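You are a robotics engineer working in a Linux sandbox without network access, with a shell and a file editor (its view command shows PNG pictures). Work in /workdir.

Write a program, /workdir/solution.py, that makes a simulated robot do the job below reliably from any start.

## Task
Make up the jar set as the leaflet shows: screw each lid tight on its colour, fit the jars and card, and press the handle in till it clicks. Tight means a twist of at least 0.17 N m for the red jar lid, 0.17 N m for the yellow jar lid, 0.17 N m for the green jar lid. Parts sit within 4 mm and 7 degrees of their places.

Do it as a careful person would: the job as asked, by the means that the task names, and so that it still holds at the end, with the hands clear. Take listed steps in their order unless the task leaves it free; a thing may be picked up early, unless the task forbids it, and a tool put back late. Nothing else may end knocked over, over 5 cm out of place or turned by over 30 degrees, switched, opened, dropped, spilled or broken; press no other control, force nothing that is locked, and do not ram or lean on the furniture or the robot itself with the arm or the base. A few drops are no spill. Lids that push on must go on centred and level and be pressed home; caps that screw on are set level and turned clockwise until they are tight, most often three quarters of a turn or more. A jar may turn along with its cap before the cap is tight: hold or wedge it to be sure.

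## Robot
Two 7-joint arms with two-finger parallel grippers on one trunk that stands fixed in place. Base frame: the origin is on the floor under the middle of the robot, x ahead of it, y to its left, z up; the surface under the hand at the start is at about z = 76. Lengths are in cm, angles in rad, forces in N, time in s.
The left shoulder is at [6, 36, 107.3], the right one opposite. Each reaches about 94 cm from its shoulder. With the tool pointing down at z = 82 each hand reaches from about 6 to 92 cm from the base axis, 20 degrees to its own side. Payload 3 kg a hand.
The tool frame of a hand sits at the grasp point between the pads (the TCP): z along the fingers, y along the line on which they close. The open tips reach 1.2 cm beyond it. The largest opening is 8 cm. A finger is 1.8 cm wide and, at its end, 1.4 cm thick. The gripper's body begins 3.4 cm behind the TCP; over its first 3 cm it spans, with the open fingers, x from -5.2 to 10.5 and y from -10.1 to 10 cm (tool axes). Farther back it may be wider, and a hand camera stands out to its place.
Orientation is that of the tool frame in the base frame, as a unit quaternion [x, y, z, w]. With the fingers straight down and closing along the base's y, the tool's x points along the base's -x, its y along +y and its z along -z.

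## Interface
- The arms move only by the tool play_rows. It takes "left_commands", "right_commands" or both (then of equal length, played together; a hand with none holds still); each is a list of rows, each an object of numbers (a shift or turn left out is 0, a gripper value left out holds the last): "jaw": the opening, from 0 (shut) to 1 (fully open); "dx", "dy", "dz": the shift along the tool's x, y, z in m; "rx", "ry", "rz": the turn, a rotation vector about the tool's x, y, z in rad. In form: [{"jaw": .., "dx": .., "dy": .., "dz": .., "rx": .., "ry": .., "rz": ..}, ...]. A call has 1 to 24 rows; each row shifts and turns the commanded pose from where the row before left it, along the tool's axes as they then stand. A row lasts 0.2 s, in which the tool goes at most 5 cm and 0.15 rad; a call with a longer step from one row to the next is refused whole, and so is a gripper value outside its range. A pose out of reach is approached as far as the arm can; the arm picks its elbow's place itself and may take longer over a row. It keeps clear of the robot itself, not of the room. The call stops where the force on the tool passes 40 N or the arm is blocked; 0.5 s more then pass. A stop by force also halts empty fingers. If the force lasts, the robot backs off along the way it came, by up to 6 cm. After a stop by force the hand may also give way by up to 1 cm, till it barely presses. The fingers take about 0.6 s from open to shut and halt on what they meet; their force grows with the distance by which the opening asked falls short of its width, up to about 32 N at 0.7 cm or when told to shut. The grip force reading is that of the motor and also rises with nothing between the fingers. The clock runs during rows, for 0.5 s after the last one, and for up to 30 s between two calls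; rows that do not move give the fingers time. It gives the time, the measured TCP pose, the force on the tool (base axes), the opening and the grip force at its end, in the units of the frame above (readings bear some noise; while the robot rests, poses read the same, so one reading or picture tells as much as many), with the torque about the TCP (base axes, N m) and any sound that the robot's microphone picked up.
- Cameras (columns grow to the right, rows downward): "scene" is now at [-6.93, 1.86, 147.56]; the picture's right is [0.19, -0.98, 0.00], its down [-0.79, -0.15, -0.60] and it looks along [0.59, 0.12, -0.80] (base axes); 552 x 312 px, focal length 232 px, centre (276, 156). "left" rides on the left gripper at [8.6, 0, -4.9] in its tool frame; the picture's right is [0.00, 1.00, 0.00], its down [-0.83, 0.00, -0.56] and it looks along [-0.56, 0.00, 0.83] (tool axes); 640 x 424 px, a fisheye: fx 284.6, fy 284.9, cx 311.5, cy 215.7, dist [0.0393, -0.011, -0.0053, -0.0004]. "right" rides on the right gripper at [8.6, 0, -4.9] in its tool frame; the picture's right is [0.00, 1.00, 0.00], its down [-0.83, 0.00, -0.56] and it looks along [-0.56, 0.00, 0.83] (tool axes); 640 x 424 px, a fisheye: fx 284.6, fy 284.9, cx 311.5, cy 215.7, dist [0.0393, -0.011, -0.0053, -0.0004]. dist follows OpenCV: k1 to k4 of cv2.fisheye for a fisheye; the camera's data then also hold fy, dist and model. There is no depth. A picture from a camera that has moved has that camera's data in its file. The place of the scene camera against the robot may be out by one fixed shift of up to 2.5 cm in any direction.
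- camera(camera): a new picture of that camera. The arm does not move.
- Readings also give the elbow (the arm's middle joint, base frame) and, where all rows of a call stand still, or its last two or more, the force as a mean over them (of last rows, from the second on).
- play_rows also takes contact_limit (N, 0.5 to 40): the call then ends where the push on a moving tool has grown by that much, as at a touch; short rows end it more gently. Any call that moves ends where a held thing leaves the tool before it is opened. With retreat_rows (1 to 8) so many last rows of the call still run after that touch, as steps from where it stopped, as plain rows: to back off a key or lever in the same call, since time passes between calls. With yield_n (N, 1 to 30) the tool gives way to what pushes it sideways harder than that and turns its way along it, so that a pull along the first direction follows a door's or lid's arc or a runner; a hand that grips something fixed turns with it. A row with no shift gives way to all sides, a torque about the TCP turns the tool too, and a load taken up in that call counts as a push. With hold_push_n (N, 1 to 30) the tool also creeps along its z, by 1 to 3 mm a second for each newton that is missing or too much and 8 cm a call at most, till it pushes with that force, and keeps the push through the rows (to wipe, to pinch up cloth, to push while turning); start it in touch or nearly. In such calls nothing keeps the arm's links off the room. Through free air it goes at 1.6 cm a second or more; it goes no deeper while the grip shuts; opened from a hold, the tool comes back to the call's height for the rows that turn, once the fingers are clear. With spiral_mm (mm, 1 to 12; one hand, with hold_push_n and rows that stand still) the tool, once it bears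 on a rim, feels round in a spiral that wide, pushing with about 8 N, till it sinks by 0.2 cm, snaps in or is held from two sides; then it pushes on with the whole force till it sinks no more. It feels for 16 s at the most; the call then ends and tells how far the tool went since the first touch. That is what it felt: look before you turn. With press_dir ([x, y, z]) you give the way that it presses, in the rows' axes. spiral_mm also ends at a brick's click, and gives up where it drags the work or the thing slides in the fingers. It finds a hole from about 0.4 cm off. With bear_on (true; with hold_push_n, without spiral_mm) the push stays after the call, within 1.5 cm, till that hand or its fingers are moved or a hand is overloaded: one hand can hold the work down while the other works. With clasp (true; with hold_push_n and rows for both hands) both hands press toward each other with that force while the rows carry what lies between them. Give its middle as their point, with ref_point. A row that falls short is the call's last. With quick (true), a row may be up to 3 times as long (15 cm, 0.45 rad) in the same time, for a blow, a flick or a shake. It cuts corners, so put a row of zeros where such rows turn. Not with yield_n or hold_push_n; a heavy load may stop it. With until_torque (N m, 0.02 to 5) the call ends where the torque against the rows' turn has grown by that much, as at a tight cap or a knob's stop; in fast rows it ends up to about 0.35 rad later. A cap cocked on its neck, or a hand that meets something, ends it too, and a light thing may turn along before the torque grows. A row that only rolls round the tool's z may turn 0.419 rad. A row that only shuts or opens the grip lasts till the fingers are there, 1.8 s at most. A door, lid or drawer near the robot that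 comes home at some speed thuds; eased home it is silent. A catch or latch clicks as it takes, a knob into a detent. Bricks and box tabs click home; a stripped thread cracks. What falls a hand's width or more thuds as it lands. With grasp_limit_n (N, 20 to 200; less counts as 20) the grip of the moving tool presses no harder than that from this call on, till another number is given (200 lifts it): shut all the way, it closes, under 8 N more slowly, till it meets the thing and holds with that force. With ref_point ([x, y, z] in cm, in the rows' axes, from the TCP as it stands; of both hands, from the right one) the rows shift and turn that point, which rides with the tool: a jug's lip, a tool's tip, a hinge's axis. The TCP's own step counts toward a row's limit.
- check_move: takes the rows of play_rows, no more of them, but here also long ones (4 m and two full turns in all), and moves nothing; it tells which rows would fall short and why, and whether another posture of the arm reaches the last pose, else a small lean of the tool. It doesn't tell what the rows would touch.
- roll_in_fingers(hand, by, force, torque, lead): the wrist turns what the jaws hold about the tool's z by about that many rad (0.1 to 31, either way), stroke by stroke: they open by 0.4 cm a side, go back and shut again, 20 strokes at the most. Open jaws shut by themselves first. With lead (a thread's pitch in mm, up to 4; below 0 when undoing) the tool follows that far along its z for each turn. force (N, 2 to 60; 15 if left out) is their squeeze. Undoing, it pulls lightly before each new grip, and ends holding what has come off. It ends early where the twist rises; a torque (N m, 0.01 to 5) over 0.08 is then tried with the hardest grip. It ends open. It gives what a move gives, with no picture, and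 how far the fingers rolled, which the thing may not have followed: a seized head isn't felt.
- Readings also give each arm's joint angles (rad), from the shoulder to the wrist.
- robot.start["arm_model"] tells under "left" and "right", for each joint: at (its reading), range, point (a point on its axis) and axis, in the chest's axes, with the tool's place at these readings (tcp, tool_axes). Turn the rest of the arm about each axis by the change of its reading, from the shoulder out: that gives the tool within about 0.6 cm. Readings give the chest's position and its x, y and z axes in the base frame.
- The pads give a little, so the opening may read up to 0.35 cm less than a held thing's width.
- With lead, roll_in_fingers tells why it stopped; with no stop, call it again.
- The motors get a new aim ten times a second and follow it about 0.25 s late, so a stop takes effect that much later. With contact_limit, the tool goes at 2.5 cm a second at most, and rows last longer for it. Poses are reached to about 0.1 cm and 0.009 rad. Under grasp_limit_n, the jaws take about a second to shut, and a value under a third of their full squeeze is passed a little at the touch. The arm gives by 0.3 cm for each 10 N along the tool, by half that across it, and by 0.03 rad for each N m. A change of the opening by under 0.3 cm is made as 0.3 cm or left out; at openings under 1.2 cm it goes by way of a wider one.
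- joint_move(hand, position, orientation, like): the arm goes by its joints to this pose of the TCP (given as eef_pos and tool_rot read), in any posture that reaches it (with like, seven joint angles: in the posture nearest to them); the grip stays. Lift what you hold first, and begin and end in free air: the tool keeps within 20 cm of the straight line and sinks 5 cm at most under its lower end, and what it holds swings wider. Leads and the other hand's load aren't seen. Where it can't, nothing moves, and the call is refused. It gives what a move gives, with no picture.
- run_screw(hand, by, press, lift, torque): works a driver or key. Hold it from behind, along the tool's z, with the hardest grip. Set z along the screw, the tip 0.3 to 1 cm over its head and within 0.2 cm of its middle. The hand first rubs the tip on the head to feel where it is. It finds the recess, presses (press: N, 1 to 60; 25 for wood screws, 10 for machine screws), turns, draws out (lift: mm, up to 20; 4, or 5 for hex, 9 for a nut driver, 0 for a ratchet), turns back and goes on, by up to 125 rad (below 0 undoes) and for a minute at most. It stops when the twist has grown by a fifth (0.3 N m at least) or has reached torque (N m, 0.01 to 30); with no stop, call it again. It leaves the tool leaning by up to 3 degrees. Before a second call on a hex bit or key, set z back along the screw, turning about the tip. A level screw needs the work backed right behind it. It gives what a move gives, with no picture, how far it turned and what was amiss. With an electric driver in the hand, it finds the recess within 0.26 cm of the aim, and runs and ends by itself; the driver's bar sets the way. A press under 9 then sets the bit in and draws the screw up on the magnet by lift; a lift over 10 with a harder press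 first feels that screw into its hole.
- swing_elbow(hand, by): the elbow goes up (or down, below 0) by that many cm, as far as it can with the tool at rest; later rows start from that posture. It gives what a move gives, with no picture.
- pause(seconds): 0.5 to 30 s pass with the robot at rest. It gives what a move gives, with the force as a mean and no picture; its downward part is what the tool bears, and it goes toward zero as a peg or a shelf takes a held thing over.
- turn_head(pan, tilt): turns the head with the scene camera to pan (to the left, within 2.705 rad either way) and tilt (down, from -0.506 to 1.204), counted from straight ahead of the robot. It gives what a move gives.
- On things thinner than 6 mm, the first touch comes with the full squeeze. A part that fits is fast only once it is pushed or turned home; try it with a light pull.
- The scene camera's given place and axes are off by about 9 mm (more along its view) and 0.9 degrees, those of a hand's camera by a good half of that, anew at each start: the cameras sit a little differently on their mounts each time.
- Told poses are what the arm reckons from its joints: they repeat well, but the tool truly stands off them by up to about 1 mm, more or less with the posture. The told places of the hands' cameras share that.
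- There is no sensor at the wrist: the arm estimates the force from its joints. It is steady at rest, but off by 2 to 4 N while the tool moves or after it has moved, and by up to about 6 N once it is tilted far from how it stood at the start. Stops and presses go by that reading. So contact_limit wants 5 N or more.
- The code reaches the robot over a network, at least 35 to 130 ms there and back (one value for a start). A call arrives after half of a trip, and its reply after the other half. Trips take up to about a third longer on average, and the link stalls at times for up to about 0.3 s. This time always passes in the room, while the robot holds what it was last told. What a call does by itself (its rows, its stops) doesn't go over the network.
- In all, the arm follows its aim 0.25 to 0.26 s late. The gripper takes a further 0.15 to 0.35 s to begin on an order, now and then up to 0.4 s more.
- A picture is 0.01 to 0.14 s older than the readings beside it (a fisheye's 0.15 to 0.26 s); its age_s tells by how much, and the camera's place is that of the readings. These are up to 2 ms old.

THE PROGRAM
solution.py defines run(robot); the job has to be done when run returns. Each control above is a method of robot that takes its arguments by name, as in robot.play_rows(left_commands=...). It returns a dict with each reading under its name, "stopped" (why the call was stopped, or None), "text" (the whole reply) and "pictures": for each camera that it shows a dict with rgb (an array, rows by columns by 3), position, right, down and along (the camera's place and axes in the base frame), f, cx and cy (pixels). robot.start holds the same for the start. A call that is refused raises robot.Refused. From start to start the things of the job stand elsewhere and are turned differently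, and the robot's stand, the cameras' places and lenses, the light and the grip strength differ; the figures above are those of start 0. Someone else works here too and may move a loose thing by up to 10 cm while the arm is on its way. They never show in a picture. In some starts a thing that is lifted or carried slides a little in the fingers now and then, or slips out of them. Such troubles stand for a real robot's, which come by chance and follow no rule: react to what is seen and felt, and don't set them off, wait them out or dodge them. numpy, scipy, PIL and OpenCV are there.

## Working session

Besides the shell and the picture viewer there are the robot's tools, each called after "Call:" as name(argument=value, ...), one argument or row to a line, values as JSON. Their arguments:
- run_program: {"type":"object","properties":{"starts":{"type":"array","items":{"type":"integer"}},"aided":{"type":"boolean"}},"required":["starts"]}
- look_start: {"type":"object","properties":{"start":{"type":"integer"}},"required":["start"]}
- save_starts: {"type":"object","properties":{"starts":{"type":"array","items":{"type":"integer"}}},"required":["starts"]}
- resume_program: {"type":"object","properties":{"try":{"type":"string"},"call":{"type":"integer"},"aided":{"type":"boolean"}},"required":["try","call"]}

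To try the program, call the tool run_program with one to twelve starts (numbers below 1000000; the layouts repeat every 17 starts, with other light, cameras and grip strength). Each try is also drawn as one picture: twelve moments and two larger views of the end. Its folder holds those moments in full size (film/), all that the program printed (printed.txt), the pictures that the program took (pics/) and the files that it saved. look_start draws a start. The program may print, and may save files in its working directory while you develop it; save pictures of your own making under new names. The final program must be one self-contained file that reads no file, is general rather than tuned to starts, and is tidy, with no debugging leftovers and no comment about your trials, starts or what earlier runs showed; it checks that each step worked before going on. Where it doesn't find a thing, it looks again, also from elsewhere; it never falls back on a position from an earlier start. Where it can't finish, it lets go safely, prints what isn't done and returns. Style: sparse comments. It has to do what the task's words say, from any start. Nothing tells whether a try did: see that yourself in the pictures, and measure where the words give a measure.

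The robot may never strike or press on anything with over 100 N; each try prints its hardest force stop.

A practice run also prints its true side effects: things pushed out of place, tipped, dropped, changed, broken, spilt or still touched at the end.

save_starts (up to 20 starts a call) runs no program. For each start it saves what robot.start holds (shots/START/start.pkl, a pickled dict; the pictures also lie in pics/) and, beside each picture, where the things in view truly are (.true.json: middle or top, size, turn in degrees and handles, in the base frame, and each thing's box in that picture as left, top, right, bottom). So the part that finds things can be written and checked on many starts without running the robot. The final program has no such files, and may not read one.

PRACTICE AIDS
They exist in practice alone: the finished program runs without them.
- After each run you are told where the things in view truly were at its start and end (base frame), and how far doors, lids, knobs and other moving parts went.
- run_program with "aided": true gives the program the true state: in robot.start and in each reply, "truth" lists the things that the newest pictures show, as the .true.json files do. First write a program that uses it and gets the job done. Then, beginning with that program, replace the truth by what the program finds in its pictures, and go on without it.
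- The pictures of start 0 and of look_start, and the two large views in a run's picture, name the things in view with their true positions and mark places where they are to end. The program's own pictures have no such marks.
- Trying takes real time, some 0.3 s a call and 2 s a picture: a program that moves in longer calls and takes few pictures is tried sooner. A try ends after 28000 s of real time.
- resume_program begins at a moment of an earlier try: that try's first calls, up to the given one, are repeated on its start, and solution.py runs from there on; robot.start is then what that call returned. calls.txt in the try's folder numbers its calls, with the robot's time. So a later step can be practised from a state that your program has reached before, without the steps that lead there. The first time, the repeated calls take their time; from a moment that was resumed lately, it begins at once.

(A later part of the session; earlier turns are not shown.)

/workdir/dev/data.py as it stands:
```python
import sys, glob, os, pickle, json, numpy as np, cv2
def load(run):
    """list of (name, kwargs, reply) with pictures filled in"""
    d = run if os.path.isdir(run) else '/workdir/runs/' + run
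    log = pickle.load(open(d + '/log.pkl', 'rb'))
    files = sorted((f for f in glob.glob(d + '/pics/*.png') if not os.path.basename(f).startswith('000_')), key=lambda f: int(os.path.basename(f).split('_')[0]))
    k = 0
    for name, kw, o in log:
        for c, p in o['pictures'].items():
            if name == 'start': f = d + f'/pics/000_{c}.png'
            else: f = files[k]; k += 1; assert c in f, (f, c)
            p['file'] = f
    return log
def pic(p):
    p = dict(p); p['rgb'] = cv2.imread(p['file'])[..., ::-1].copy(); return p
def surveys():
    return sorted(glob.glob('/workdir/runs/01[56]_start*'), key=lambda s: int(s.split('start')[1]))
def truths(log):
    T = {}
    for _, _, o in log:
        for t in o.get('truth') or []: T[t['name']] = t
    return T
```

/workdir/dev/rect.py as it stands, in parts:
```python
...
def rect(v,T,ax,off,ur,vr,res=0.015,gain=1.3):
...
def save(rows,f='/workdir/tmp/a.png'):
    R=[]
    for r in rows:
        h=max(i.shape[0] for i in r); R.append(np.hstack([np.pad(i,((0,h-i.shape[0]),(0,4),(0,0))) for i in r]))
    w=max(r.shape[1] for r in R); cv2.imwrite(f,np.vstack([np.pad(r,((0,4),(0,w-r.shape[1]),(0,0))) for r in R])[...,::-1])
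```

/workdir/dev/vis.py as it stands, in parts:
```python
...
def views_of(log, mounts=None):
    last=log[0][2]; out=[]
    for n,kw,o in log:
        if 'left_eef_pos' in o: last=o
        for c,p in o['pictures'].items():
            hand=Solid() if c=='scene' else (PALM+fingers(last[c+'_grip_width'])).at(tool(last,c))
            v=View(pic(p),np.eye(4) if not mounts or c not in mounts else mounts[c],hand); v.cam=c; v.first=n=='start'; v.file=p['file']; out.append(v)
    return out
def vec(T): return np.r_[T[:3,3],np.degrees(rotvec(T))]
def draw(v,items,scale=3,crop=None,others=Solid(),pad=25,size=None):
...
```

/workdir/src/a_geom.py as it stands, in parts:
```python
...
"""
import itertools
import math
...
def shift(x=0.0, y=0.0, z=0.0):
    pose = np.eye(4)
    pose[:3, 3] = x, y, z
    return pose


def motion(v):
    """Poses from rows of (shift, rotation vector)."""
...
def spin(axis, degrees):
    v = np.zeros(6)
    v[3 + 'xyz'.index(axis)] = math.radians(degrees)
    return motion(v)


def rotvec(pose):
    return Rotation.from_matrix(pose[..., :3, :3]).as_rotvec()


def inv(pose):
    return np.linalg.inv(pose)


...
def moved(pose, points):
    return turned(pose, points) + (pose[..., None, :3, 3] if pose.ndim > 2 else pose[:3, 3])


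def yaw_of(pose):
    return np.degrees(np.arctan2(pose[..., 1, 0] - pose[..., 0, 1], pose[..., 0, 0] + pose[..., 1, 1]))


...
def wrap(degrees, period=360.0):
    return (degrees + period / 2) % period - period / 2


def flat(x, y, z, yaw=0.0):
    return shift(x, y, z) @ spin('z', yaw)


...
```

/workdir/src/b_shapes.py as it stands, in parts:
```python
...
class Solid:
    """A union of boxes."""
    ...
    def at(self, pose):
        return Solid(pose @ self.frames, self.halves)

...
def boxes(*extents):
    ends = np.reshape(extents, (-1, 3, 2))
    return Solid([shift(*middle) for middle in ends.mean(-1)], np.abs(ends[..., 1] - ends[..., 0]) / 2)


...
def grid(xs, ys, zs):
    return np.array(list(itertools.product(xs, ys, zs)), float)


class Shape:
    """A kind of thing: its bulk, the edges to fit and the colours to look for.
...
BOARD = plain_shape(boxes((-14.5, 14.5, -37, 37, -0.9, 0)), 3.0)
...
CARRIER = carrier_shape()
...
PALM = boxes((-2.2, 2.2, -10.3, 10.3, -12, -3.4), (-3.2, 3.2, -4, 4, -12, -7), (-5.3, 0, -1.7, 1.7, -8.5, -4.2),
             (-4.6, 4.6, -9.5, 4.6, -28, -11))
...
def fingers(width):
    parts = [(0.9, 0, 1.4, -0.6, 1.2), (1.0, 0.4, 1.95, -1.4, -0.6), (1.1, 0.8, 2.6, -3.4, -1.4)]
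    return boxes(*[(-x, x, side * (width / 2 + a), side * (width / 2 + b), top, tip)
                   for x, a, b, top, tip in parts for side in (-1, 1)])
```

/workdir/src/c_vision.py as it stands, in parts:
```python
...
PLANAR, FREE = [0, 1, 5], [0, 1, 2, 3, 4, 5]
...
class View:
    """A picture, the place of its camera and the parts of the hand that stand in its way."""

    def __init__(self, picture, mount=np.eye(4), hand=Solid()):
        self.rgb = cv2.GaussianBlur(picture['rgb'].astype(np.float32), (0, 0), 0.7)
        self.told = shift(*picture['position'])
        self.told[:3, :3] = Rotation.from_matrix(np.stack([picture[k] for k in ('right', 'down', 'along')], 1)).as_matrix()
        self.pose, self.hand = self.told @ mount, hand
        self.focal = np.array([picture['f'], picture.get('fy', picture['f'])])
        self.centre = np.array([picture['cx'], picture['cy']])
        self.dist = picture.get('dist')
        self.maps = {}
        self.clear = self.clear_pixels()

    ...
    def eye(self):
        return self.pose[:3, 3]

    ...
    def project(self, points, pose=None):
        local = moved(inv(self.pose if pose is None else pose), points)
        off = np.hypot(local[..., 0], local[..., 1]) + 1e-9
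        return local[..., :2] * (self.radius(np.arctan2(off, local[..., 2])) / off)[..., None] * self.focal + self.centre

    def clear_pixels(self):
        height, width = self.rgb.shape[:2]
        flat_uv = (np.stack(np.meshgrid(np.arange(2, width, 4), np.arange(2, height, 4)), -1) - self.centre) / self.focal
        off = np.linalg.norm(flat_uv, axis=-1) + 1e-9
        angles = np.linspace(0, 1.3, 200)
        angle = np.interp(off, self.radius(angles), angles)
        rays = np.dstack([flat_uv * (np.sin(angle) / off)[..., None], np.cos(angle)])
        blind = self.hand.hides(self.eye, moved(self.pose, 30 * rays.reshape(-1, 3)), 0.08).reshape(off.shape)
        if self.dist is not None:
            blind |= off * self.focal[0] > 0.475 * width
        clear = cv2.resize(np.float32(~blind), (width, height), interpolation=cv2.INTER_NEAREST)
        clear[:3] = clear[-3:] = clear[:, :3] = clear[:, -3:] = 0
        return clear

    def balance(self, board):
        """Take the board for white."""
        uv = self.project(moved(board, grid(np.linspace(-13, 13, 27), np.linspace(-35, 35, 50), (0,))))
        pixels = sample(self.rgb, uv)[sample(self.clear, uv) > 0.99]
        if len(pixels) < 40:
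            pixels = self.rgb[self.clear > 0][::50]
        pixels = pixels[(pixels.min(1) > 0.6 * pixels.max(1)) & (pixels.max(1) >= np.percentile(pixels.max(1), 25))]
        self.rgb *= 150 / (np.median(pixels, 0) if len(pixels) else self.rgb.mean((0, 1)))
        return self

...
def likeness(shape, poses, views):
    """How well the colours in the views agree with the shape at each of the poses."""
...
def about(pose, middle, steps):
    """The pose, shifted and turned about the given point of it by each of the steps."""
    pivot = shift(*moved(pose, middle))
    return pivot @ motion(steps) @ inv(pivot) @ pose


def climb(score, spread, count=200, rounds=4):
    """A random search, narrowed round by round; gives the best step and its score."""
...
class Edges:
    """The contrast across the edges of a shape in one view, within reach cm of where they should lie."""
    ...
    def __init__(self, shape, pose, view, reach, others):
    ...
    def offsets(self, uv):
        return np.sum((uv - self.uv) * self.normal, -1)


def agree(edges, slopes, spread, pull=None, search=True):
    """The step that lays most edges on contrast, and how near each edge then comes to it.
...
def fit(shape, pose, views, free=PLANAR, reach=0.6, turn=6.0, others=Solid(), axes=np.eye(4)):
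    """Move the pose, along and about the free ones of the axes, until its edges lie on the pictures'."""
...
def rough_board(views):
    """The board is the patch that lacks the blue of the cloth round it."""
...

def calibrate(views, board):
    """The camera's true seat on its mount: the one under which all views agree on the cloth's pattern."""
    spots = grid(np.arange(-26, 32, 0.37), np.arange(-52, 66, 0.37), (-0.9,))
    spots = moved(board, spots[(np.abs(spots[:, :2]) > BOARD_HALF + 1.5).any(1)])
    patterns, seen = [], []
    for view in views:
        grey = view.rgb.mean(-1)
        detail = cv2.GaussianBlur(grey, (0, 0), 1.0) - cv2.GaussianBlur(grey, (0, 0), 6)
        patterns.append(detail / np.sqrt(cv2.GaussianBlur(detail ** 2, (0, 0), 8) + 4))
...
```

```bash
cd /workdir; cat > tmp/t2.py <<'E'
import sys; sys.path.insert(0,'dev')
from rect import *
C=pickle.load(open('tmp/cal004.pkl','rb'))
S=pickle.load(open('runs/014_start0/snaps.pkl','rb')); S4=pickle.load(open('runs/004_start0/snaps.pkl','rb'))
def tool(s):
    o=s['state'];h=s['cam']; T=shift(*o[h+'_eef_pos']); T[:3,:3]=Rotation.from_quat(o[h+'_tool_rot']).as_matrix(); return T
print([(s['tag'],s['state']['right_grip_width']) for s in S[7:]])
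L=[S[7],S[8],S[9],S[11],S4[11]]
r0=[cv2.resize(np.clip(s['rgb'][::-1,::-1][10:150,130:530]*1.5,0,255).astype(np.uint8),None,fx=2.3,fy=2.3,interpolation=cv2.INTER_CUBIC) for s in (S[7],S[9],S[11],S4[11])]
r1=[]
for s in (S[9],S[11],S4[11]):
    v=View(s,C[s['cam']][:6]); w=s['state'][s['cam']+'_grip_width']/2
    for sg in (1,-1):
        r1.append(rect(v,tool(s)@shift(0,sg*w,0)@spin('x',180),(1,2),0.88,(-2,1) if sg>0 else (-1,2),(-1.8,2),0.01,2.0))
save([r0[:2],r0[2:],r1])
E
python3 tmp/t2.py
```

```text
[('shut', 0.0), ('jaw', 2.01), ('jaw', 3.99), ('jaw', 6.0), ('jaw', 8.01)]
```

View /workdir/tmp/a.png

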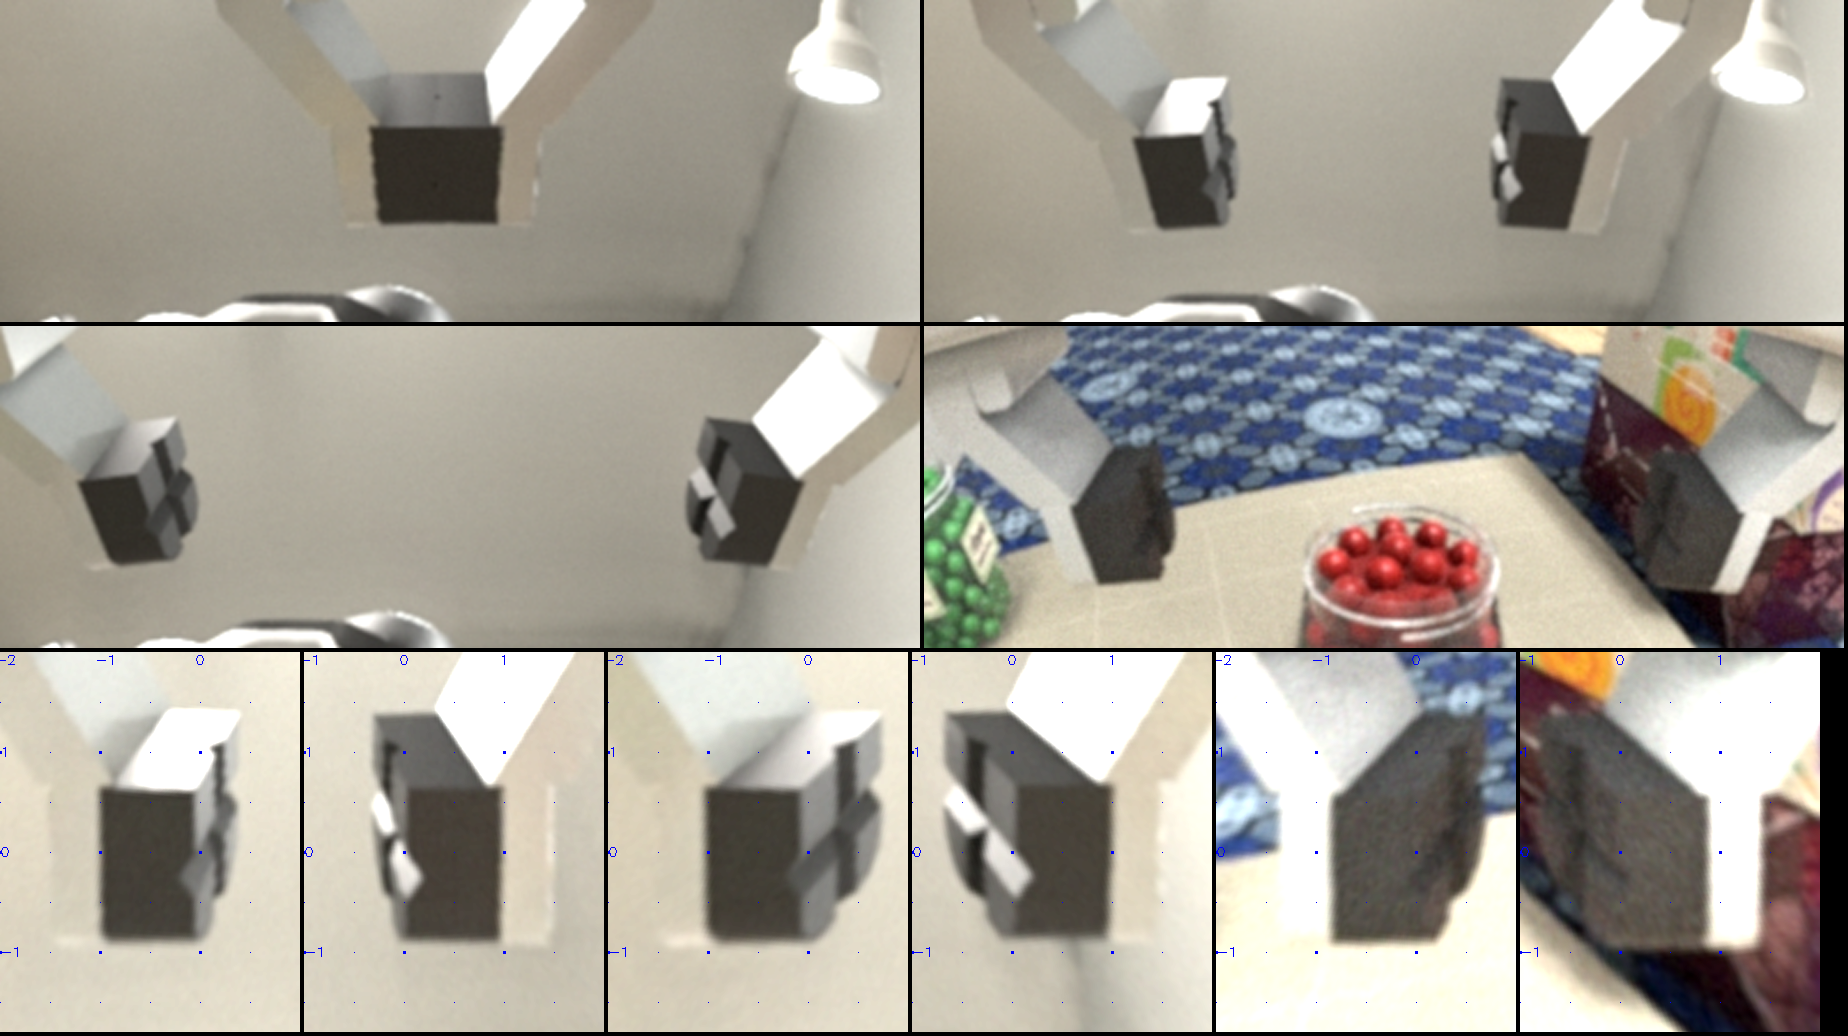

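```bash
cd /workdir; python3 - <<'E'
s=open('src/c_vision.py').read()
i=s.index('def calibrate(')
s=s[:i]+'''def seat_by_pads(views):
    """A first guess at the camera's seat on its mount, from where the finger pads appear."""
    seen = fit(pads(views[0].width), views[0].tool, [view.riding(views[0]) for view in views], [0, 1, 2], 0.7)
    seat = inv(views[0].told) @ views[0].tool @ inv(seen.pose) @ views[0].pose
    for view in views:
        view.pose = view.told @ seat
    return seen.share


def calibrate(views, things):
    """Refine the seat of the views' camera on the finger pads and on things, which are (shape, pose) pairs.

    Each view may be a little off on its own, as the arm's reckoning is.
    """
    seat_units = np.diag([0.35] * 3 + [0.007] * 3)
    sway_units = np.diag([0.05] * 3 + [0.0012] * 3)
    place_units = np.diag([1.0, 1.0, 0, 0, 0, 0.03])[PLANAR]
    first = 6 + 6 * len(views)
    guess = np.zeros(first + 3 * len(things))
    seat = inv(views[0].told) @ views[0].pose
    guess[:6] = np.append(seat[:3, 3], rotvec(seat)) / np.diag(seat_units)
    for reach in (0.9, 0.5, 0.3, 0.2):
        poses = [about(pose, shape.middle, guess[first + 3 * t:][:3] @ place_units) for t, (shape, pose) in enumerate(things)]
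        seat = motion(guess[:6] @ seat_units)
        edges, slopes = [], []
        for v, view in enumerate(views):
            view.pose = view.told @ seat
            for t, (shape, pose) in enumerate([(pads(view.width), view.tool)] + [(s, p) for (s, _), p in zip(things, poses)]):
                e = Edges(shape, pose, view, reach if t else 0.2, Solid())
                slope = np.zeros((e.count, len(guess)))
                slope[:, :6] = e.offsets(view.project(e.points, view.pose @ motion(0.01 * seat_units))).T
                if t:
                    nudges = about(pose, shape.middle, 0.01 * place_units) @ inv(pose)
                    slope[:, 6 + 6 * v:][:, :6] = slope[:, :6] * np.diag(sway_units) / np.diag(seat_units)
                    slope[:, first + 3 * t - 3:][:, :3] = e.offsets(view.project(moved(nudges, e.points))).T
                else:
                    e.weight *= 4
                edges.append(e)
                slopes.append(100 * slope)
            view.pose = view.pose @ motion(guess[6 + 6 * v:][:6] @ sway_units)
        step, good, _ = agree(edges, np.concatenate(slopes), None, -guess, False)
        guess += step
    seat = motion(guess[:6] @ seat_units)
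    for view in views:
        view.pose = view.told @ seat
    return seat, poses, good.mean()
'''
open('src/c_vision.py','w').write(s)
E
cat > tmp/t2.py <<'E'
import sys; sys.path.insert(0,'dev')
from vis import *
from scipy.optimize import least_squares
S=pickle.load(open('runs/014_start0/snaps.pkl','rb'))[7:]
fix=pickle.load(open('tmp/cal004.pkl','rb'))['right'][:6]
def mk(w,c):
    yo,zt,yt,zb=c; y=w/2; E=[]
    for s in(1,-1):
        L=[((.9,y+yo,-.5),(.9,y+yo,.8)),((.9,y+.8,zt),(.9,y+.2,zt)),((-.8,y+yt,zb),(.8,y+yt,zb)),((-.9,y+.15,zb),(-.9,y+.75,zb))]
        for k,(a,b) in enumerate(L):
            E.append((np.array(a)*(1,s,1),np.array(b)*(1,s,1)))
    return Shape(boxes((0,1,0,1,0,1)),np.array(E))
c0=np.array([.97,.88,.88,-.62]); M=[]
for s in S:
    T=tool(s['state'],'right'); w=s['state']['right_grip_width']; v=View(s,motion(fix)); sh=mk(w,c0); e=Edges(sh,T,v,0.12,Solid())
    k=e.contrast[:,1:-1].argmax(1)+1; r=np.arange(len(k)); a,b,c=e.contrast[r,k-1],e.contrast[r,k],e.contrast[r,k+1]
    off=(Edges.STEPS[k]+np.clip(.5*(a-c)/(a-2*b+c),-.5,.5)/20)*e.span; M.append((v,T,w,e,off)); print(w,e.index,off)
def res(x):
    out=[]
    for v,T,w,e,off in M:
        P=moved(T,mk(w,x[6:]).edges[e.index].mean(1)); out.append(e.offsets(v.project(P,v.told@motion(x[:6])))-off)
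    return np.r_[np.concatenate(out)/0.15,(x[:6]-fix)/[.1,.1,.1,.002,.002,.002]]
r=least_squares(res,np.r_[fix,c0],loss='soft_l1'); np.set_printoptions(precision=3); print(vec(motion(r.x[:6])),r.x[6:],np.abs(r.fun).mean())
E
python3 tmp/t2.py
```

```text
0.0 [0 1 2 3 4 5 6 7] [ 3.65  0.39  3.23 -1.05 -3.68 -0.52  3.33  0.94]
2.01 [0 1 2 3 4 5 6 7] [-0.03  0.07 -0.29 -1.19 -1.02 -0.44 -1.61  1.18]
3.99 [0 1 2 3 4 5 6 7] [-0.64  0.19 -1.14 -1.19 -0.12 -0.17 -0.51  0.71]
6.0 [0 1 2 3 4 5 6 7] [-0.93  0.69 -1.47 -1.7  -0.03 -0.82  0.63  0.99]
8.01 [0 1 2 3 4 5 6 7] [-1.03  0.11 -3.1  -0.91  0.03 -0.98  1.    1.1 ]
[-0.196  0.053  0.417 -0.229 -0.295 -0.29 ] [ 0.892  0.727  0.814 -0.745] 3.2237071583598462
```

```bash
cd /workdir; cat >> src/b_shapes.py <<'E'


def pads(width, c=(0.95, 0.88, 0.88, -0.62)):
    """The outline of the dark finger pads, as the hand's camera sees it."""
    outline = np.array([((0.9, 0.15, c[1]), (0.9, 0.85, c[1])), ((0.9, c[0], 0.8), (0.9, c[0], 0.15)),
                        ((0.9, c[0], 0.15), (0.9, c[0], -0.5)), ((0.8, c[2], c[3]), (-0.8, c[2], c[3])),
                        ((-0.9, 0.75, c[3]), (-0.9, 0.15, c[3]))]) + (0, width / 2, 0)
    return Shape(fingers(width), np.concatenate([outline, outline[:, ::-1] * (1, -1, 1)]), labelled=True)
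E
python3 - <<'E'
s=open('src/c_vision.py').read()
s=s.replace('''    def __init__(self, picture, mount=np.eye(4), hand=Solid()):''','''    def __init__(self, picture, seat=np.eye(4), tool=None, width=0.0, load=Solid()):''')
s=s.replace('''        self.pose, self.hand = self.told @ mount, hand
''','''        self.pose, self.tool, self.width = self.told @ seat, tool, width
''')
s=s.replace("self.clear = self.clear_pixels()","self.clear = self.clear_pixels(Solid() if tool is None else (PALM + fingers(width) + load).at(tool))")
s=s.replace("def clear_pixels(self):","def clear_pixels(self, hand):").replace("self.hand.hides","hand.hides")
s=s.replace('''    def balance(self, board):''','''    def riding(self, other):
        """This picture as if taken from the other's place, with nothing masked: for what rides on the hand."""
        view = copy.copy(self)
        view.pose, view.clear = other.pose, np.ones_like(self.clear)
        return view

    def balance(self, board):''')
s=s.replace("e = Edges(shape, pose, view, reach if t else 0.2, Solid())","e = Edges(shape, pose, view if t else view.riding(view), reach if t else 0.15, Solid())")
open('src/c_vision.py','w').write(s)
s=open('src/a_geom.py').read().replace("from scipy.optimize import least_squares\n","").replace("import itertools","import copy\nimport itertools"); open('src/a_geom.py','w').write(s)
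s=open('dev/vis.py').read()
s=s.replace("""            hand=Solid() if c=='scene' else (PALM+fingers(last[c+'_grip_width'])).at(tool(last,c))
""","""            hand=() if c=='scene' else (tool(last,c),last[c+'_grip_width'])
""").replace("mounts[c],hand)","mounts[c],*hand)")
open('dev/vis.py','w').write(s)
E
cat > tmp/t2.py <<'E'
import sys; sys.path.insert(0,'dev')
from vis import *
from scipy.optimize import least_squares
S=pickle.load(open('runs/014_start0/snaps.pkl','rb'))[7:]
fix=pickle.load(open('tmp/cal004.pkl','rb'))['right'][:6]
def peaks(e):
    k=e.contrast[:,1:-1].argmax(1)+1; r=np.arange(len(k)); a,b,c=e.contrast[r,k-1],e.contrast[r,k],e.contrast[r,k+1]
    return (Edges.STEPS[k]+np.clip(.5*(a-c)/(a-2*b+c-1e-9),-.5,.5)/20)*e.span, b
c0=np.array([.97,.88,.88,-.62]); M=[]
for s in S:
    T=tool(s['state'],'right'); w=s['state']['right_grip_width']; v=View(s,motion(fix)); e=Edges(pads(w,c0),T,v,0.15,Solid())
    off,b=peaks(e); M.append((v,T,w,e,off,b)); print(w,off,b.round())
def res(x):
    out=[]
    for v,T,w,e,off,b in M:
        P=moved(T,pads(w,x[6:]).edges[e.index].mean(1)); out.append((e.offsets(v.project(P,v.told@motion(x[:6])))-off)*(b>12))
    return np.r_[np.concatenate(out)/0.15,(x[:6]-fix)/[.05,.05,.05,.002,.002,.002]]
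r=least_squares(res,np.r_[fix,c0],loss='soft_l1'); np.set_printoptions(precision=3); print(vec(motion(r.x[:6])),r.x[6:],np.abs(r.fun).mean()); print(r.fun[:50].reshape(5,10)*.15)
E
python3 tmp/t2.py
```

```text
0.0 [-0.42 -3.82 -3.96 -3.26  1.04 -0.46 -4.51 -4.68 -4.39  0.92] [33. 32. 33.  4.  8. 33. 30. 30. 23. 16.]
2.01 [-0.12  0.01  0.15  4.29 -3.11 -0.53 -1.08 -0.89 -1.58  1.2 ] [33. 35. 36.  3.  2. 32. 35. 32. 84. 26.]
3.99 [-0.19  0.52  0.67  3.97 -3.72 -0.2  -0.45 -0.1  -0.55  0.76] [33. 36. 35.  1.  6. 31. 36. 35. 87. 30.]
6.0 [-0.75  0.72  1.01  3.83 -3.81 -0.71 -0.19 -0.03  0.62  1.01] [32. 35. 36.  0. 11. 29. 34. 34. 80. 31.]
8.01 [ 0.12  0.99  1.17  3.25 -3.49 -0.91 -0.29  0.31  1.03  1.11] [32. 36. 37.  6.  9. 25. 36. 36. 77. 33.]
[-0.246  0.114  0.358 -0.238  0.028 -0.293] [ 0.882  0.63   0.789 -0.829] 2.565289739817478
[[ 0.049  2.334  2.464  0.    -0.     0.012  1.989  1.972  1.643  0.003]
 [-0.151 -0.649 -0.762 -0.     0.     0.    -0.539 -0.867  0.003 -0.207]
 [-0.011 -0.364 -0.454 -0.     0.    -0.414 -0.359 -0.805 -0.005  0.31 ]
 [ 0.646  0.129 -0.076 -0.     0.     0.049  0.145 -0.071 -0.348  0.107]
 [-0.143  0.421  0.343 -0.     0.     0.18   0.905  0.286 -0.117  0.06 ]]
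```

```bash
cd /workdir; sed -i "s/'rb'))\[7:\]/'rb'))[8:]/; s/r.fun\[:50\].reshape(5,10)/r.fun[:40].reshape(4,10)/; s/\[.05,.05,.05,.002,.002,.002\]/[.1,.1,.1,.002,.004,.004]/" tmp/t2.py; python3 tmp/t2.py | tail -5
cat > tmp/t1.py <<'E'
import sys; sys.path.insert(0,'dev')
from vis import *
import functools
if len(sys.argv)>1: pads=functools.partial(pads,c=eval(sys.argv[1])); import vis; vis.pads=pads
out={}; A=[]
for r in surveys()+['017_start0']:
    t0=time.time(); log=load(r); T=truths(log); V=views_of(log); B=T['beige work board']; C=T['wooden jar carrier']
    G=[[v for v in V if v.cam==c and not v.first] for c in('left','right')]
    if r[:3]=='017': G=[g[2::3] for g in G]
    b1=rough_board(G[0]+G[1]); M=[];Q=[];P=[]; t1=time.time()
    c1=flat(*C['centre'][:2],76.9,C['yaw'])@shift(0,1.02,0)
    for g in G:
        q0=seat_by_pads([v.balance(b1) for v in g]); b=fit(BOARD,b1,g,reach=1.2,turn=2).pose
        m,p,q=calibrate(g,[(BOARD,b)]+([] if C['tilt'] else [(CARRIER,c1)])); M.append(m); Q+=[q0,q]; P.append(p); A.append(vec(m))
    e=lambda b: np.r_[b[:2,3]-B['centre'][:2],yaw_of(b)-B['yaw']-90]
    ec=lambda b: np.r_[b[:2,3]-c1[:2,3],wrap(yaw_of(b)-C['yaw'])]
    print(r[-2:],*[e(p[0]) for p in P],*[ec(p[1]) for p in P if len(p)>1],np.array(Q),vec(M[0]),vec(M[1]))
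    out[r]=(dict(left=M[0],right=M[1]),P[0][0])
print(np.mean(A[::2],0),np.mean(A[1::2],0),np.std(A,0))
pickle.dump(out,open('tmp/cals.pkl','wb'))
E
python3 tmp/t1.py "(0.92,0.85,0.84,-0.66)"
```

```text
[-0.255 -0.001  0.369 -0.194  0.073 -0.292] [ 0.929  0.776  0.821 -0.707] 0.8929550805393822
[[-0.123  0.065  0.005 -0.     0.     0.005  0.182 -0.12   0.374 -0.257]
 [ 0.03  -0.05  -0.107 -0.     0.    -0.412 -0.005 -0.442  0.074  0.269]
 [ 0.687  0.089 -0.099 -0.     0.     0.035  0.152 -0.069 -0.491  0.086]
 [-0.096  0.088  0.015 -0.     0.     0.158  0.606 -0.029 -0.422  0.05 ]]
t0 [ 0.05  0.02 -0.14] [-0.01 -0.04  0.16] [ 0.01  0.04 -0.23] [-0.05  0.02  0.24] [0.88 0.84 0.85 0.85] [ 0.43 -0.03 -0.31 -0.49  0.11  0.1 ] [-0.29 -0.02  0.3  -0.08 -0.01 -0.58]
t1 [0.38 0.07 0.22] [ 0.07  0.05 -0.15] [0.27 0.2  0.67] [0.1  0.15 0.36] [0.97 0.81 0.97 0.83] [-0.21 -0.06 -0.43  0.17  0.42 -0.47] [ 0.04 -0.26  0.25 -0.16  0.5  -0.03]
t2 [-0.31 -0.08 -0.62] [0.03 0.03 0.12] [-0.44 -0.14 -0.67] [-0.1  -0.05 -0.11] [0.65 0.76 0.93 0.82] [0.36 0.04 0.01 0.07 0.37 0.91] [ 0.18  0.24 -0.03  0.02  0.51  0.11]
t3 [ 0.07  0.01 -0.25] [ 0.    0.04 -0.25] [0.09 0.12 0.47] [0.01 0.15 0.59] [0.93 0.83 0.95 0.81] [ 0.04 -0.08  0.   -0.07  0.12 -0.23] [-0.54  0.08  0.74 -0.64 -0.39 -0.15]
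t4 [ 0.08 -0.    0.17] [ 0.08 -0.07  0.16] [-0.03  0.1   0.18] [-0.06  0.09  0.24] [0.93 0.81 0.97 0.8 ] [ 0.02 -0.16  0.18 -0.36  0.14 -0.15] [-0.13 -0.14 -0.45  0.54 -0.15  0.13]
t5 [ 0.17 -0.01  0.13] [ 0.09 -0.11  0.06] [ 0.13 -0.1   0.28] [ 0.07 -0.21  0.19] [0.75 0.85 1.   0.88] [-0.2   0.53 -0.57  0.15 -0.39 -0.42] [ 0.13 -0.21  0.08 -0.4   0.52  0.07]
t6 [-0.08 -0.14 -0.12] [ 0.06 -0.11  0.37] [-0.07 -0.29  0.2 ] [ 0.01 -0.14  0.77] [0.78 0.76 0.88 0.79] [-0.19 -0.34  0.94  0.24  0.25 -0.43] [ 0.05  0.34  0.03  0.26 -1.12 -0.01]
t7 [-0.1  -0.   -0.07] [-0.01  0.05 -0.18] [0.03 0.07 0.19] [0.15 0.01 0.06] [0.9  0.79 0.9  0.8 ] [-0.2  -0.17 -0.16  0.46 -0.27  0.36] [ 0.53  0.51 -0.34 -0.33  0.44  0.14]
t8 [0.41 0.15 0.66] [ 0.09 -0.   -0.2 ] [0.26 0.17 0.58] [-0.06 -0.   -0.15] [0.93 0.87 0.97 0.82] [ 0.13  0.02  0.19 -0.15  0.46 -0.15] [-0.31 -0.6  -0.74  0.    0.09  0.02]
t9 [0.11 0.05 0.55] [0.01 0.83 0.55] [-0.   -0.    0.49] [-0.11  0.11  0.47] [0.95 0.87 0.85 0.83] [-0.15 -0.31 -0.48  0.36  0.44 -0.56] [ 0.07  0.43  0.7   0.07 -0.28 -0.58]
10 [-0.13 -0.11 -0.51] [ 0.03 -0.08 -0.18] [-0.18 -0.05 -0.3 ] [-0.01  0.09  0.1 ] [0.9  0.85 0.93 0.77] [ 0.11 -0.14  0.07  0.03  0.29  0.19] [-0.3   0.61  0.06 -0.6  -0.48  0.32]
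11 [0.24 0.14 0.42] [ 0.14 -0.08 -0.17] [0.22 0.17 0.14] [ 0.16 -0.04 -0.39] [0.88 0.83 0.97 0.87] [ 0.32 -0.65 -0.17 -0.66  0.47 -0.73] [-0.45  0.14  0.06 -0.24  0.32  0.21]
12 [0.12 0.04 0.01] [-0.09 -0.06  0.1 ] [-0.    0.03 -0.05] [-0.2   0.    0.09] [0.9  0.87 0.95 0.87] [ 0.16 -0.25 -0.28 -0.1   0.75 -0.2 ] [-0.06  0.15 -0.36 -0.24  0.24 -0.2 ]
13 [ 0.22 -0.7   0.21] [-0.    0.02  0.1 ] [ 0.11  0.13 -1.6 ] [-0.11 -0.03  0.09] [0.47 0.47 1.   0.83] [-0.12  0.22 -1.02 -0.18 -0.09 -0.13] [-0.89  0.11  1.13 -0.11 -0.01 -0.04]
14 [ 0.82 -0.41  0.36] [-0.02  0.06  0.04] [0.28 0.58 0.95 0.77] [-0.24 -0.46 -0.04  0.08  0.42 -0.41] [ 0.16 -0.06  1.04 -0.75 -0.41 -0.34]
t0 [0.15 0.07 0.15] [0.01 0.03 0.04] [0.11 0.1  0.1 ] [-0.02  0.03  0.06] [0.9  0.83 0.93 0.86] [ 0.34 -0.05 -0.31 -0.47  0.47 -0.31] [-0.27 -0.04  0.29 -0.17 -0.04 -0.42]
[ 0.04 -0.12 -0.15 -0.06  0.25 -0.17] [-0.13  0.08  0.17 -0.18 -0.02 -0.08] [0.3  0.3  0.49 0.32 0.39 0.33]
```

```bash
cd /workdir; python3 - <<'E'
s=open('src/b_shapes.py').read()
i=s.index('def pads(')
s=s[:i]+'''def pads(width, c=(0.92, 0.83, 0.83, -0.67)):
    """The outline of the dark finger pads, as the hand's camera sees it."""
    outline = np.array([((0.9, 0.15, c[1]), (0.9, 0.85, c[1])), ((0.9, c[0], 0.8), (0.9, c[0], 0.15)),
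                        ((0.9, c[0], 0.15), (0.9, c[0], -0.5)), ((0.8, c[2], c[3]), (-0.8, c[2], c[3])),
                        ((-0.9, 0.75, c[3]), (-0.9, 0.15, c[3]))]) + (0, width / 2, 0)
    dark = np.vstack([grid((0.9,), (0.1, 0.45, 0.8), (-0.5, 0.1, 0.7)), grid((-0.7, 0.1), (0.1, 0.6), (-0.65,))])
    metal = np.vstack([grid((0.9,), (1.15,), (-0.5, -0.1, 0.3, 0.7)), grid((-0.6, 0.3), (1.2,), (-1.1,)), [(0.9, 1.6, -1.2)]])
    probes = [((points + (0, width / 2, 0)) * (1, side, 1), 'pale', weight, None)
              for points, weight in ((dark, -1), (metal, 1)) for side in (-1, 1)]
    return Shape(fingers(width), np.concatenate([outline, outline[:, ::-1] * (1, -1, 1)]), probes, labelled=True)
'''
open('src/b_shapes.py','w').write(s)
s=open('src/c_vision.py').read()
i=s.index('def seat_by_pads(')
s=s[:i]+'''def seat_by_pads(views):
    """A first guess at the camera's seat on its mount, from where the finger pads appear."""
    first = views[0]
    shape, riding = pads(first.width), [view.riding(first) for view in views]
    step, _ = climb(lambda steps: likeness(shape, first.tool @ motion(steps), riding), (0.6, 0.5, 0.6, 0, 0, 0), 900, 5)
    seen = fit(shape, first.tool @ motion(step), riding, [0, 1, 2], 0.25)
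    seat = inv(first.told) @ first.tool @ inv(seen.pose) @ first.pose
    for view in views:
        view.pose = view.told @ seat
    return seen.share


def calibrate(groups, things):
    """Refine the seat of each group's camera on the finger pads and on things, which are (shape, pose) pairs.

    Each view may be a little off on its own, as the arm's reckoning is.
    """
    seat_units = np.array([0.35] * 3 + [0.007] * 3)
    sway_units = np.array([0.05] * 3 + [0.0012] * 3)
    place_units = np.array([1.0, 1.0, 0.03, 0.001, 0.001, 0.03])
    views = [(g, view) for g, group in enumerate(groups) for view in group]
    guess = np.zeros((len(groups) + len(views) + len(things), 6))
    seats, sways, places = np.split(guess, [len(groups), len(groups) + len(views)])
    for g, view in views:
        seat = inv(view.told) @ view.pose
        seats[g] = np.append(seat[:3, 3], rotvec(seat)) / seat_units
    for reach in (0.9, 0.5, 0.3, 0.2):
        placed = [(shape, about(pose, shape.middle, place * place_units)) for (shape, pose), place in zip(things, places)]
        edges, slopes = [], []
        for v, (g, view) in enumerate(views):
            view.pose = view.told @ motion(seats[g] * seat_units)
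            seen = [Edges(pads(view.width), view.tool, view.riding(view), 0.15, Solid())]
            seen[0].weight *= 4
            view.pose = view.pose @ motion(sways[v] * sway_units)
            for shape, pose in placed:
                others = sum((s.bulk.at(p) for s, p in placed if s not in (shape, BOARD)), Solid())
                seen.append(Edges(shape, pose, view, reach, others))
            for t, e in enumerate(seen, -1):
                slope = np.zeros((e.count,) + guess.shape)
                slope[:, g] = 100 * e.offsets(view.project(e.points, e.view.pose @ motion(0.01 * np.diag(seat_units)))).T
                if t >= 0:
                    shape, pose = placed[t]
                    nudges = about(pose, shape.middle, 0.01 * np.diag(place_units)) @ inv(pose)
                    slope[:, len(groups) + v] = slope[:, g] * sway_units / seat_units
                    slope[:, t - len(things)] = 100 * e.offsets(view.project(moved(nudges, e.points))).T
                slopes.append(slope.reshape(e.count, guess.size))
            edges += seen
        step, good, _ = agree(edges, np.concatenate(slopes), None, -guess.ravel(), False)
        guess += step.reshape(-1, 6)
    for g, view in views:
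        view.pose = view.told @ motion(seats[g] * seat_units)
    return motion(seats * seat_units), good.mean()
'''
s=s.replace("view.pose, view.clear = other.pose, np.ones_like(self.clear)","view.pose, view.clear, view.maps = other.pose, np.ones_like(self.clear), {}")
open('src/c_vision.py','w').write(s)
E
cat > tmp/t1.py <<'E'
import sys; sys.path.insert(0,'dev')
from vis import *
out={}; A=[]
for r in surveys()+['017_start0']:
    t0=time.time(); log=load(r); T=truths(log); V=views_of(log); B=T['beige work board']; C=T['wooden jar carrier']
    G=[[v for v in V if v.cam==c and not v.first] for c in('left','right')]
    if r[:3]=='017': G=[g[2::3] for g in G]
    b1=rough_board(G[0]+G[1]); t1=time.time()
    c1=flat(*C['centre'][:2],76.9,C['yaw'])@shift(0,1.02,0)
    Q=[seat_by_pads([v.balance(b1) for v in g]) for g in G]; b=fit(BOARD,b1,G[0]+G[1],reach=1.2,turn=2).pose
    M,q=calibrate(G,[(BOARD,b)]+([] if C['tilt'] else [(CARRIER,c1)])); A+=[vec(m) for m in M]
    b=fit(BOARD,b,G[0]+G[1],reach=.4,turn=1).pose
    e=lambda b: np.r_[b[:2,3]-B['centre'][:2],yaw_of(b)-B['yaw']-90]
    ec=lambda b: np.r_[b[:2,3]-c1[:2,3],wrap(yaw_of(b)-C['yaw'])]
    print(r[-2:],e(b),*[ec(fit(CARRIER,c1,g,reach=.3).pose) for g in G],np.array(Q+[q]),vec(M[0]),vec(M[1]))
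    out[r]=(dict(left=M[0],right=M[1]),b)
print(np.mean(A[::2],0),np.mean(A[1::2],0),np.std(A,0))
pickle.dump(out,open('tmp/cals.pkl','wb'))
E
python3 tmp/t1.py
```

```text
t0 [ 0.04  0.03 -0.14] [ 0.01  0.04 -0.19] [ 0.05  0.   -0.07] [0.9  0.85 0.87] [ 0.4  -0.02 -0.33 -0.47  0.18  0.  ] [-0.23 -0.03  0.29 -0.18 -0.24 -0.33]
t1 [ 0.13  0.04 -0.32] [0.17 0.18 0.07] [0.14 0.14 0.22] [0.95 0.97 0.85] [-0.09 -0.04 -0.46  0.17  0.1   0.03] [ 0.08 -0.25  0.25 -0.15  0.35  0.03]
t2 [ 0.01 -0.04  0.05] [-0.2  -0.08 -0.2 ] [-0.09 -0.05 -0.09] [0.68 0.95 0.77] [0.3  0.05 0.   0.07 0.5  0.51] [ 0.19  0.25 -0.04  0.03  0.45  0.15]
t3 [ 0.   -0.06 -0.4 ] [0.04 0.09 0.38] [0.05 0.15 0.41] [0.93 0.95 0.83] [ 0.07 -0.06 -0.01 -0.05  0.02 -0.13] [-0.52  0.1   0.72 -0.51 -0.43 -0.07]
t4 [ 0.07 -0.06  0.16] [-0.22  0.1  -0.36] [-0.03  0.08  0.21] [0.93 0.97 0.86] [ 0.04 -0.14  0.17 -0.26  0.02 -0.12] [-0.11 -0.15 -0.46  0.46 -0.23  0.17]
t5 [ 0.08 -0.05 -0.  ] [ 0.12 -0.06  0.11] [ 0.09 -0.12  0.08] [0.75 1.   0.89] [-0.14  0.63 -0.47  0.29 -0.45 -0.37] [ 0.15 -0.19  0.08 -0.37  0.44  0.13]
t6 [ 0.07 -0.17  0.29] [-0.06 -0.4   0.36] [ 0.1  -0.1   0.79] [0.78 0.88 0.74] [-0.31 -0.27  1.    0.31  0.46 -0.6 ] [ 0.04  0.34  0.03  0.19 -1.06  0.04]
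t7 [-0.07 -0.01 -0.01] [0.02 0.07 0.21] [0.09 0.02 0.25] [0.9  0.97 0.82] [-0.21 -0.09 -0.07  0.57 -0.25  0.29] [ 0.5   0.53 -0.34 -0.26  0.49  0.02]
t8 [ 0.08  0.06 -0.13] [-0.    0.08 -0.18] [-0.06  0.   -0.1 ] [0.93 0.97 0.86] [ 0.27  0.02  0.17 -0.1   0.04  0.47] [-0.34 -0.58 -0.75  0.02  0.16 -0.05]
t9 [0.02 0.04 0.43] [-0.07 -0.04  0.29] [-0.09  0.09  0.42] [0.95 0.82 0.88] [-0.1  -0.3  -0.51  0.42  0.32 -0.35] [ 0.09  0.45  0.7   0.12 -0.34 -0.43]
10 [-0.03 -0.11 -0.2 ] [-0.06 -0.03 -0.21] [-0.01  0.21  0.17] [0.93 0.95 0.84] [ 0.09 -0.12  0.08  0.07  0.4   0.04] [-0.31  0.65  0.04 -0.4  -0.43  0.34]
11 [ 0.12  0.11 -0.08] [ 0.03  0.12 -0.36] [ 0.13 -0.02 -0.24] [0.88 1.   0.87] [ 0.44 -0.62 -0.16 -0.58  0.11 -0.19] [-0.47  0.15  0.06 -0.27  0.37  0.13]
12 [-0.05 -0.01 -0.18] [-0.17  0.   -0.36] [-0.17 -0.04 -0.09] [0.9  0.97 0.88] [ 0.21 -0.21 -0.28 -0.    0.58  0.  ] [-0.    0.16 -0.35 -0.23  0.06 -0.01]
13 [ 0.07 -0.12 -0.09] [-0.08 -0.01 -0.19] [-0.05 -0.05 -0.04] [0.93 1.   0.87] [-0.66  0.04 -1.78 -0.12 -0.03  0.3 ] [-0.85  0.11  1.12 -0.15 -0.18  0.08]
14 [0.01 0.02 0.05] [-0.3   0.11 -3.44] [ 0.21 -0.06  0.3 ] [0.85 0.93 0.84] [ 0.02  0.06 -2.04  0.19  0.07 -0.3 ] [ 0.15 -0.05  1.03 -0.71 -0.4  -0.36]
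t0 [ 0.04  0.05 -0.13] [ 0.03  0.05 -0.2 ] [ 0.02  0.02 -0.08] [0.9  0.93 0.86] [ 0.4  -0.03 -0.34 -0.45  0.29 -0.04] [-0.23 -0.04  0.27 -0.21 -0.21 -0.29]
[ 0.04 -0.07 -0.31  0.    0.15 -0.03] [-0.12  0.09  0.17 -0.16 -0.07 -0.03] [0.32 0.29 0.66 0.31 0.37 0.26]
```

```bash
cd /workdir; cat > tmp/t2.py <<'E'
import sys; sys.path.insert(0,'dev')
from vis import *
CAL=pickle.load(open('tmp/cals.pkl','rb')); M=CAL['017_start0'][0]
S=pickle.load(open('runs/004_start0/snaps.pkl','rb'))
def mk(s):
    v=View(s,M[s['cam']],tool(s['state'],s['cam']),s['state'][s['cam']+'_grip_width']).balance(flat(50.3,7.9,76.9)); v.cam=s['cam']; v.file='/tmp/s%d.png'%id(s); cv2.imwrite(v.file,s['rgb'][...,::-1]); return v
V=[mk(s) for s in S]
c1=flat(54.32,7.9,76.9,-90); ims=[]
for i in (13,14,15,16,17,22,23,24,26):
    F=fit(CARRIER,c1,[V[i]],reach=.4); print(i,vec(inv(c1)@F.pose),'%.2f'%F.share,F.count,'%.3f'%F.slack)
    if i in(14,16,23): ims.append(draw(V[i],[(CARRIER,F.pose)],crop=True,size=950))
r2=[]
for k in (2,6):
    r=surveys()[k]; W=[v for v in views_of(load(r),CAL[r][0]) if v.cam=='left' and not v.first]
    for v in W[1:3]: r2.append(draw(v.riding(v),[(pads(v.width),v.tool)],crop=True,size=950))
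save([ims[:2],r2[:2],r2[2:]])
E
python3 tmp/t2.py
```

```text
13 [-0.19 -0.03  0.    0.    0.   -0.49] 0.78 32 0.024
14 [-0.1   0.01  0.    0.    0.   -0.1 ] 0.83 64 0.017
15 [ 0.03  0.02  0.    0.    0.   -0.08] 0.70 62 0.019
16 [-0.11  0.03  0.    0.    0.   -0.18] 0.78 69 0.019
17 [-0.09 -0.01  0.    0.    0.    0.  ] 0.88 37 0.025
22 [ 0.04 -0.07  0.    0.    0.    0.15] 0.78 32 0.028
23 [-0.19  0.14  0.    0.    0.    0.5 ] 0.50 4 0.231
24 [0. 0. 0. 0. 0. 0.] 0.00 0 inf
26 [ 0.13 -0.25  0.    0.    0.    1.29] 0.69 18 0.064
```

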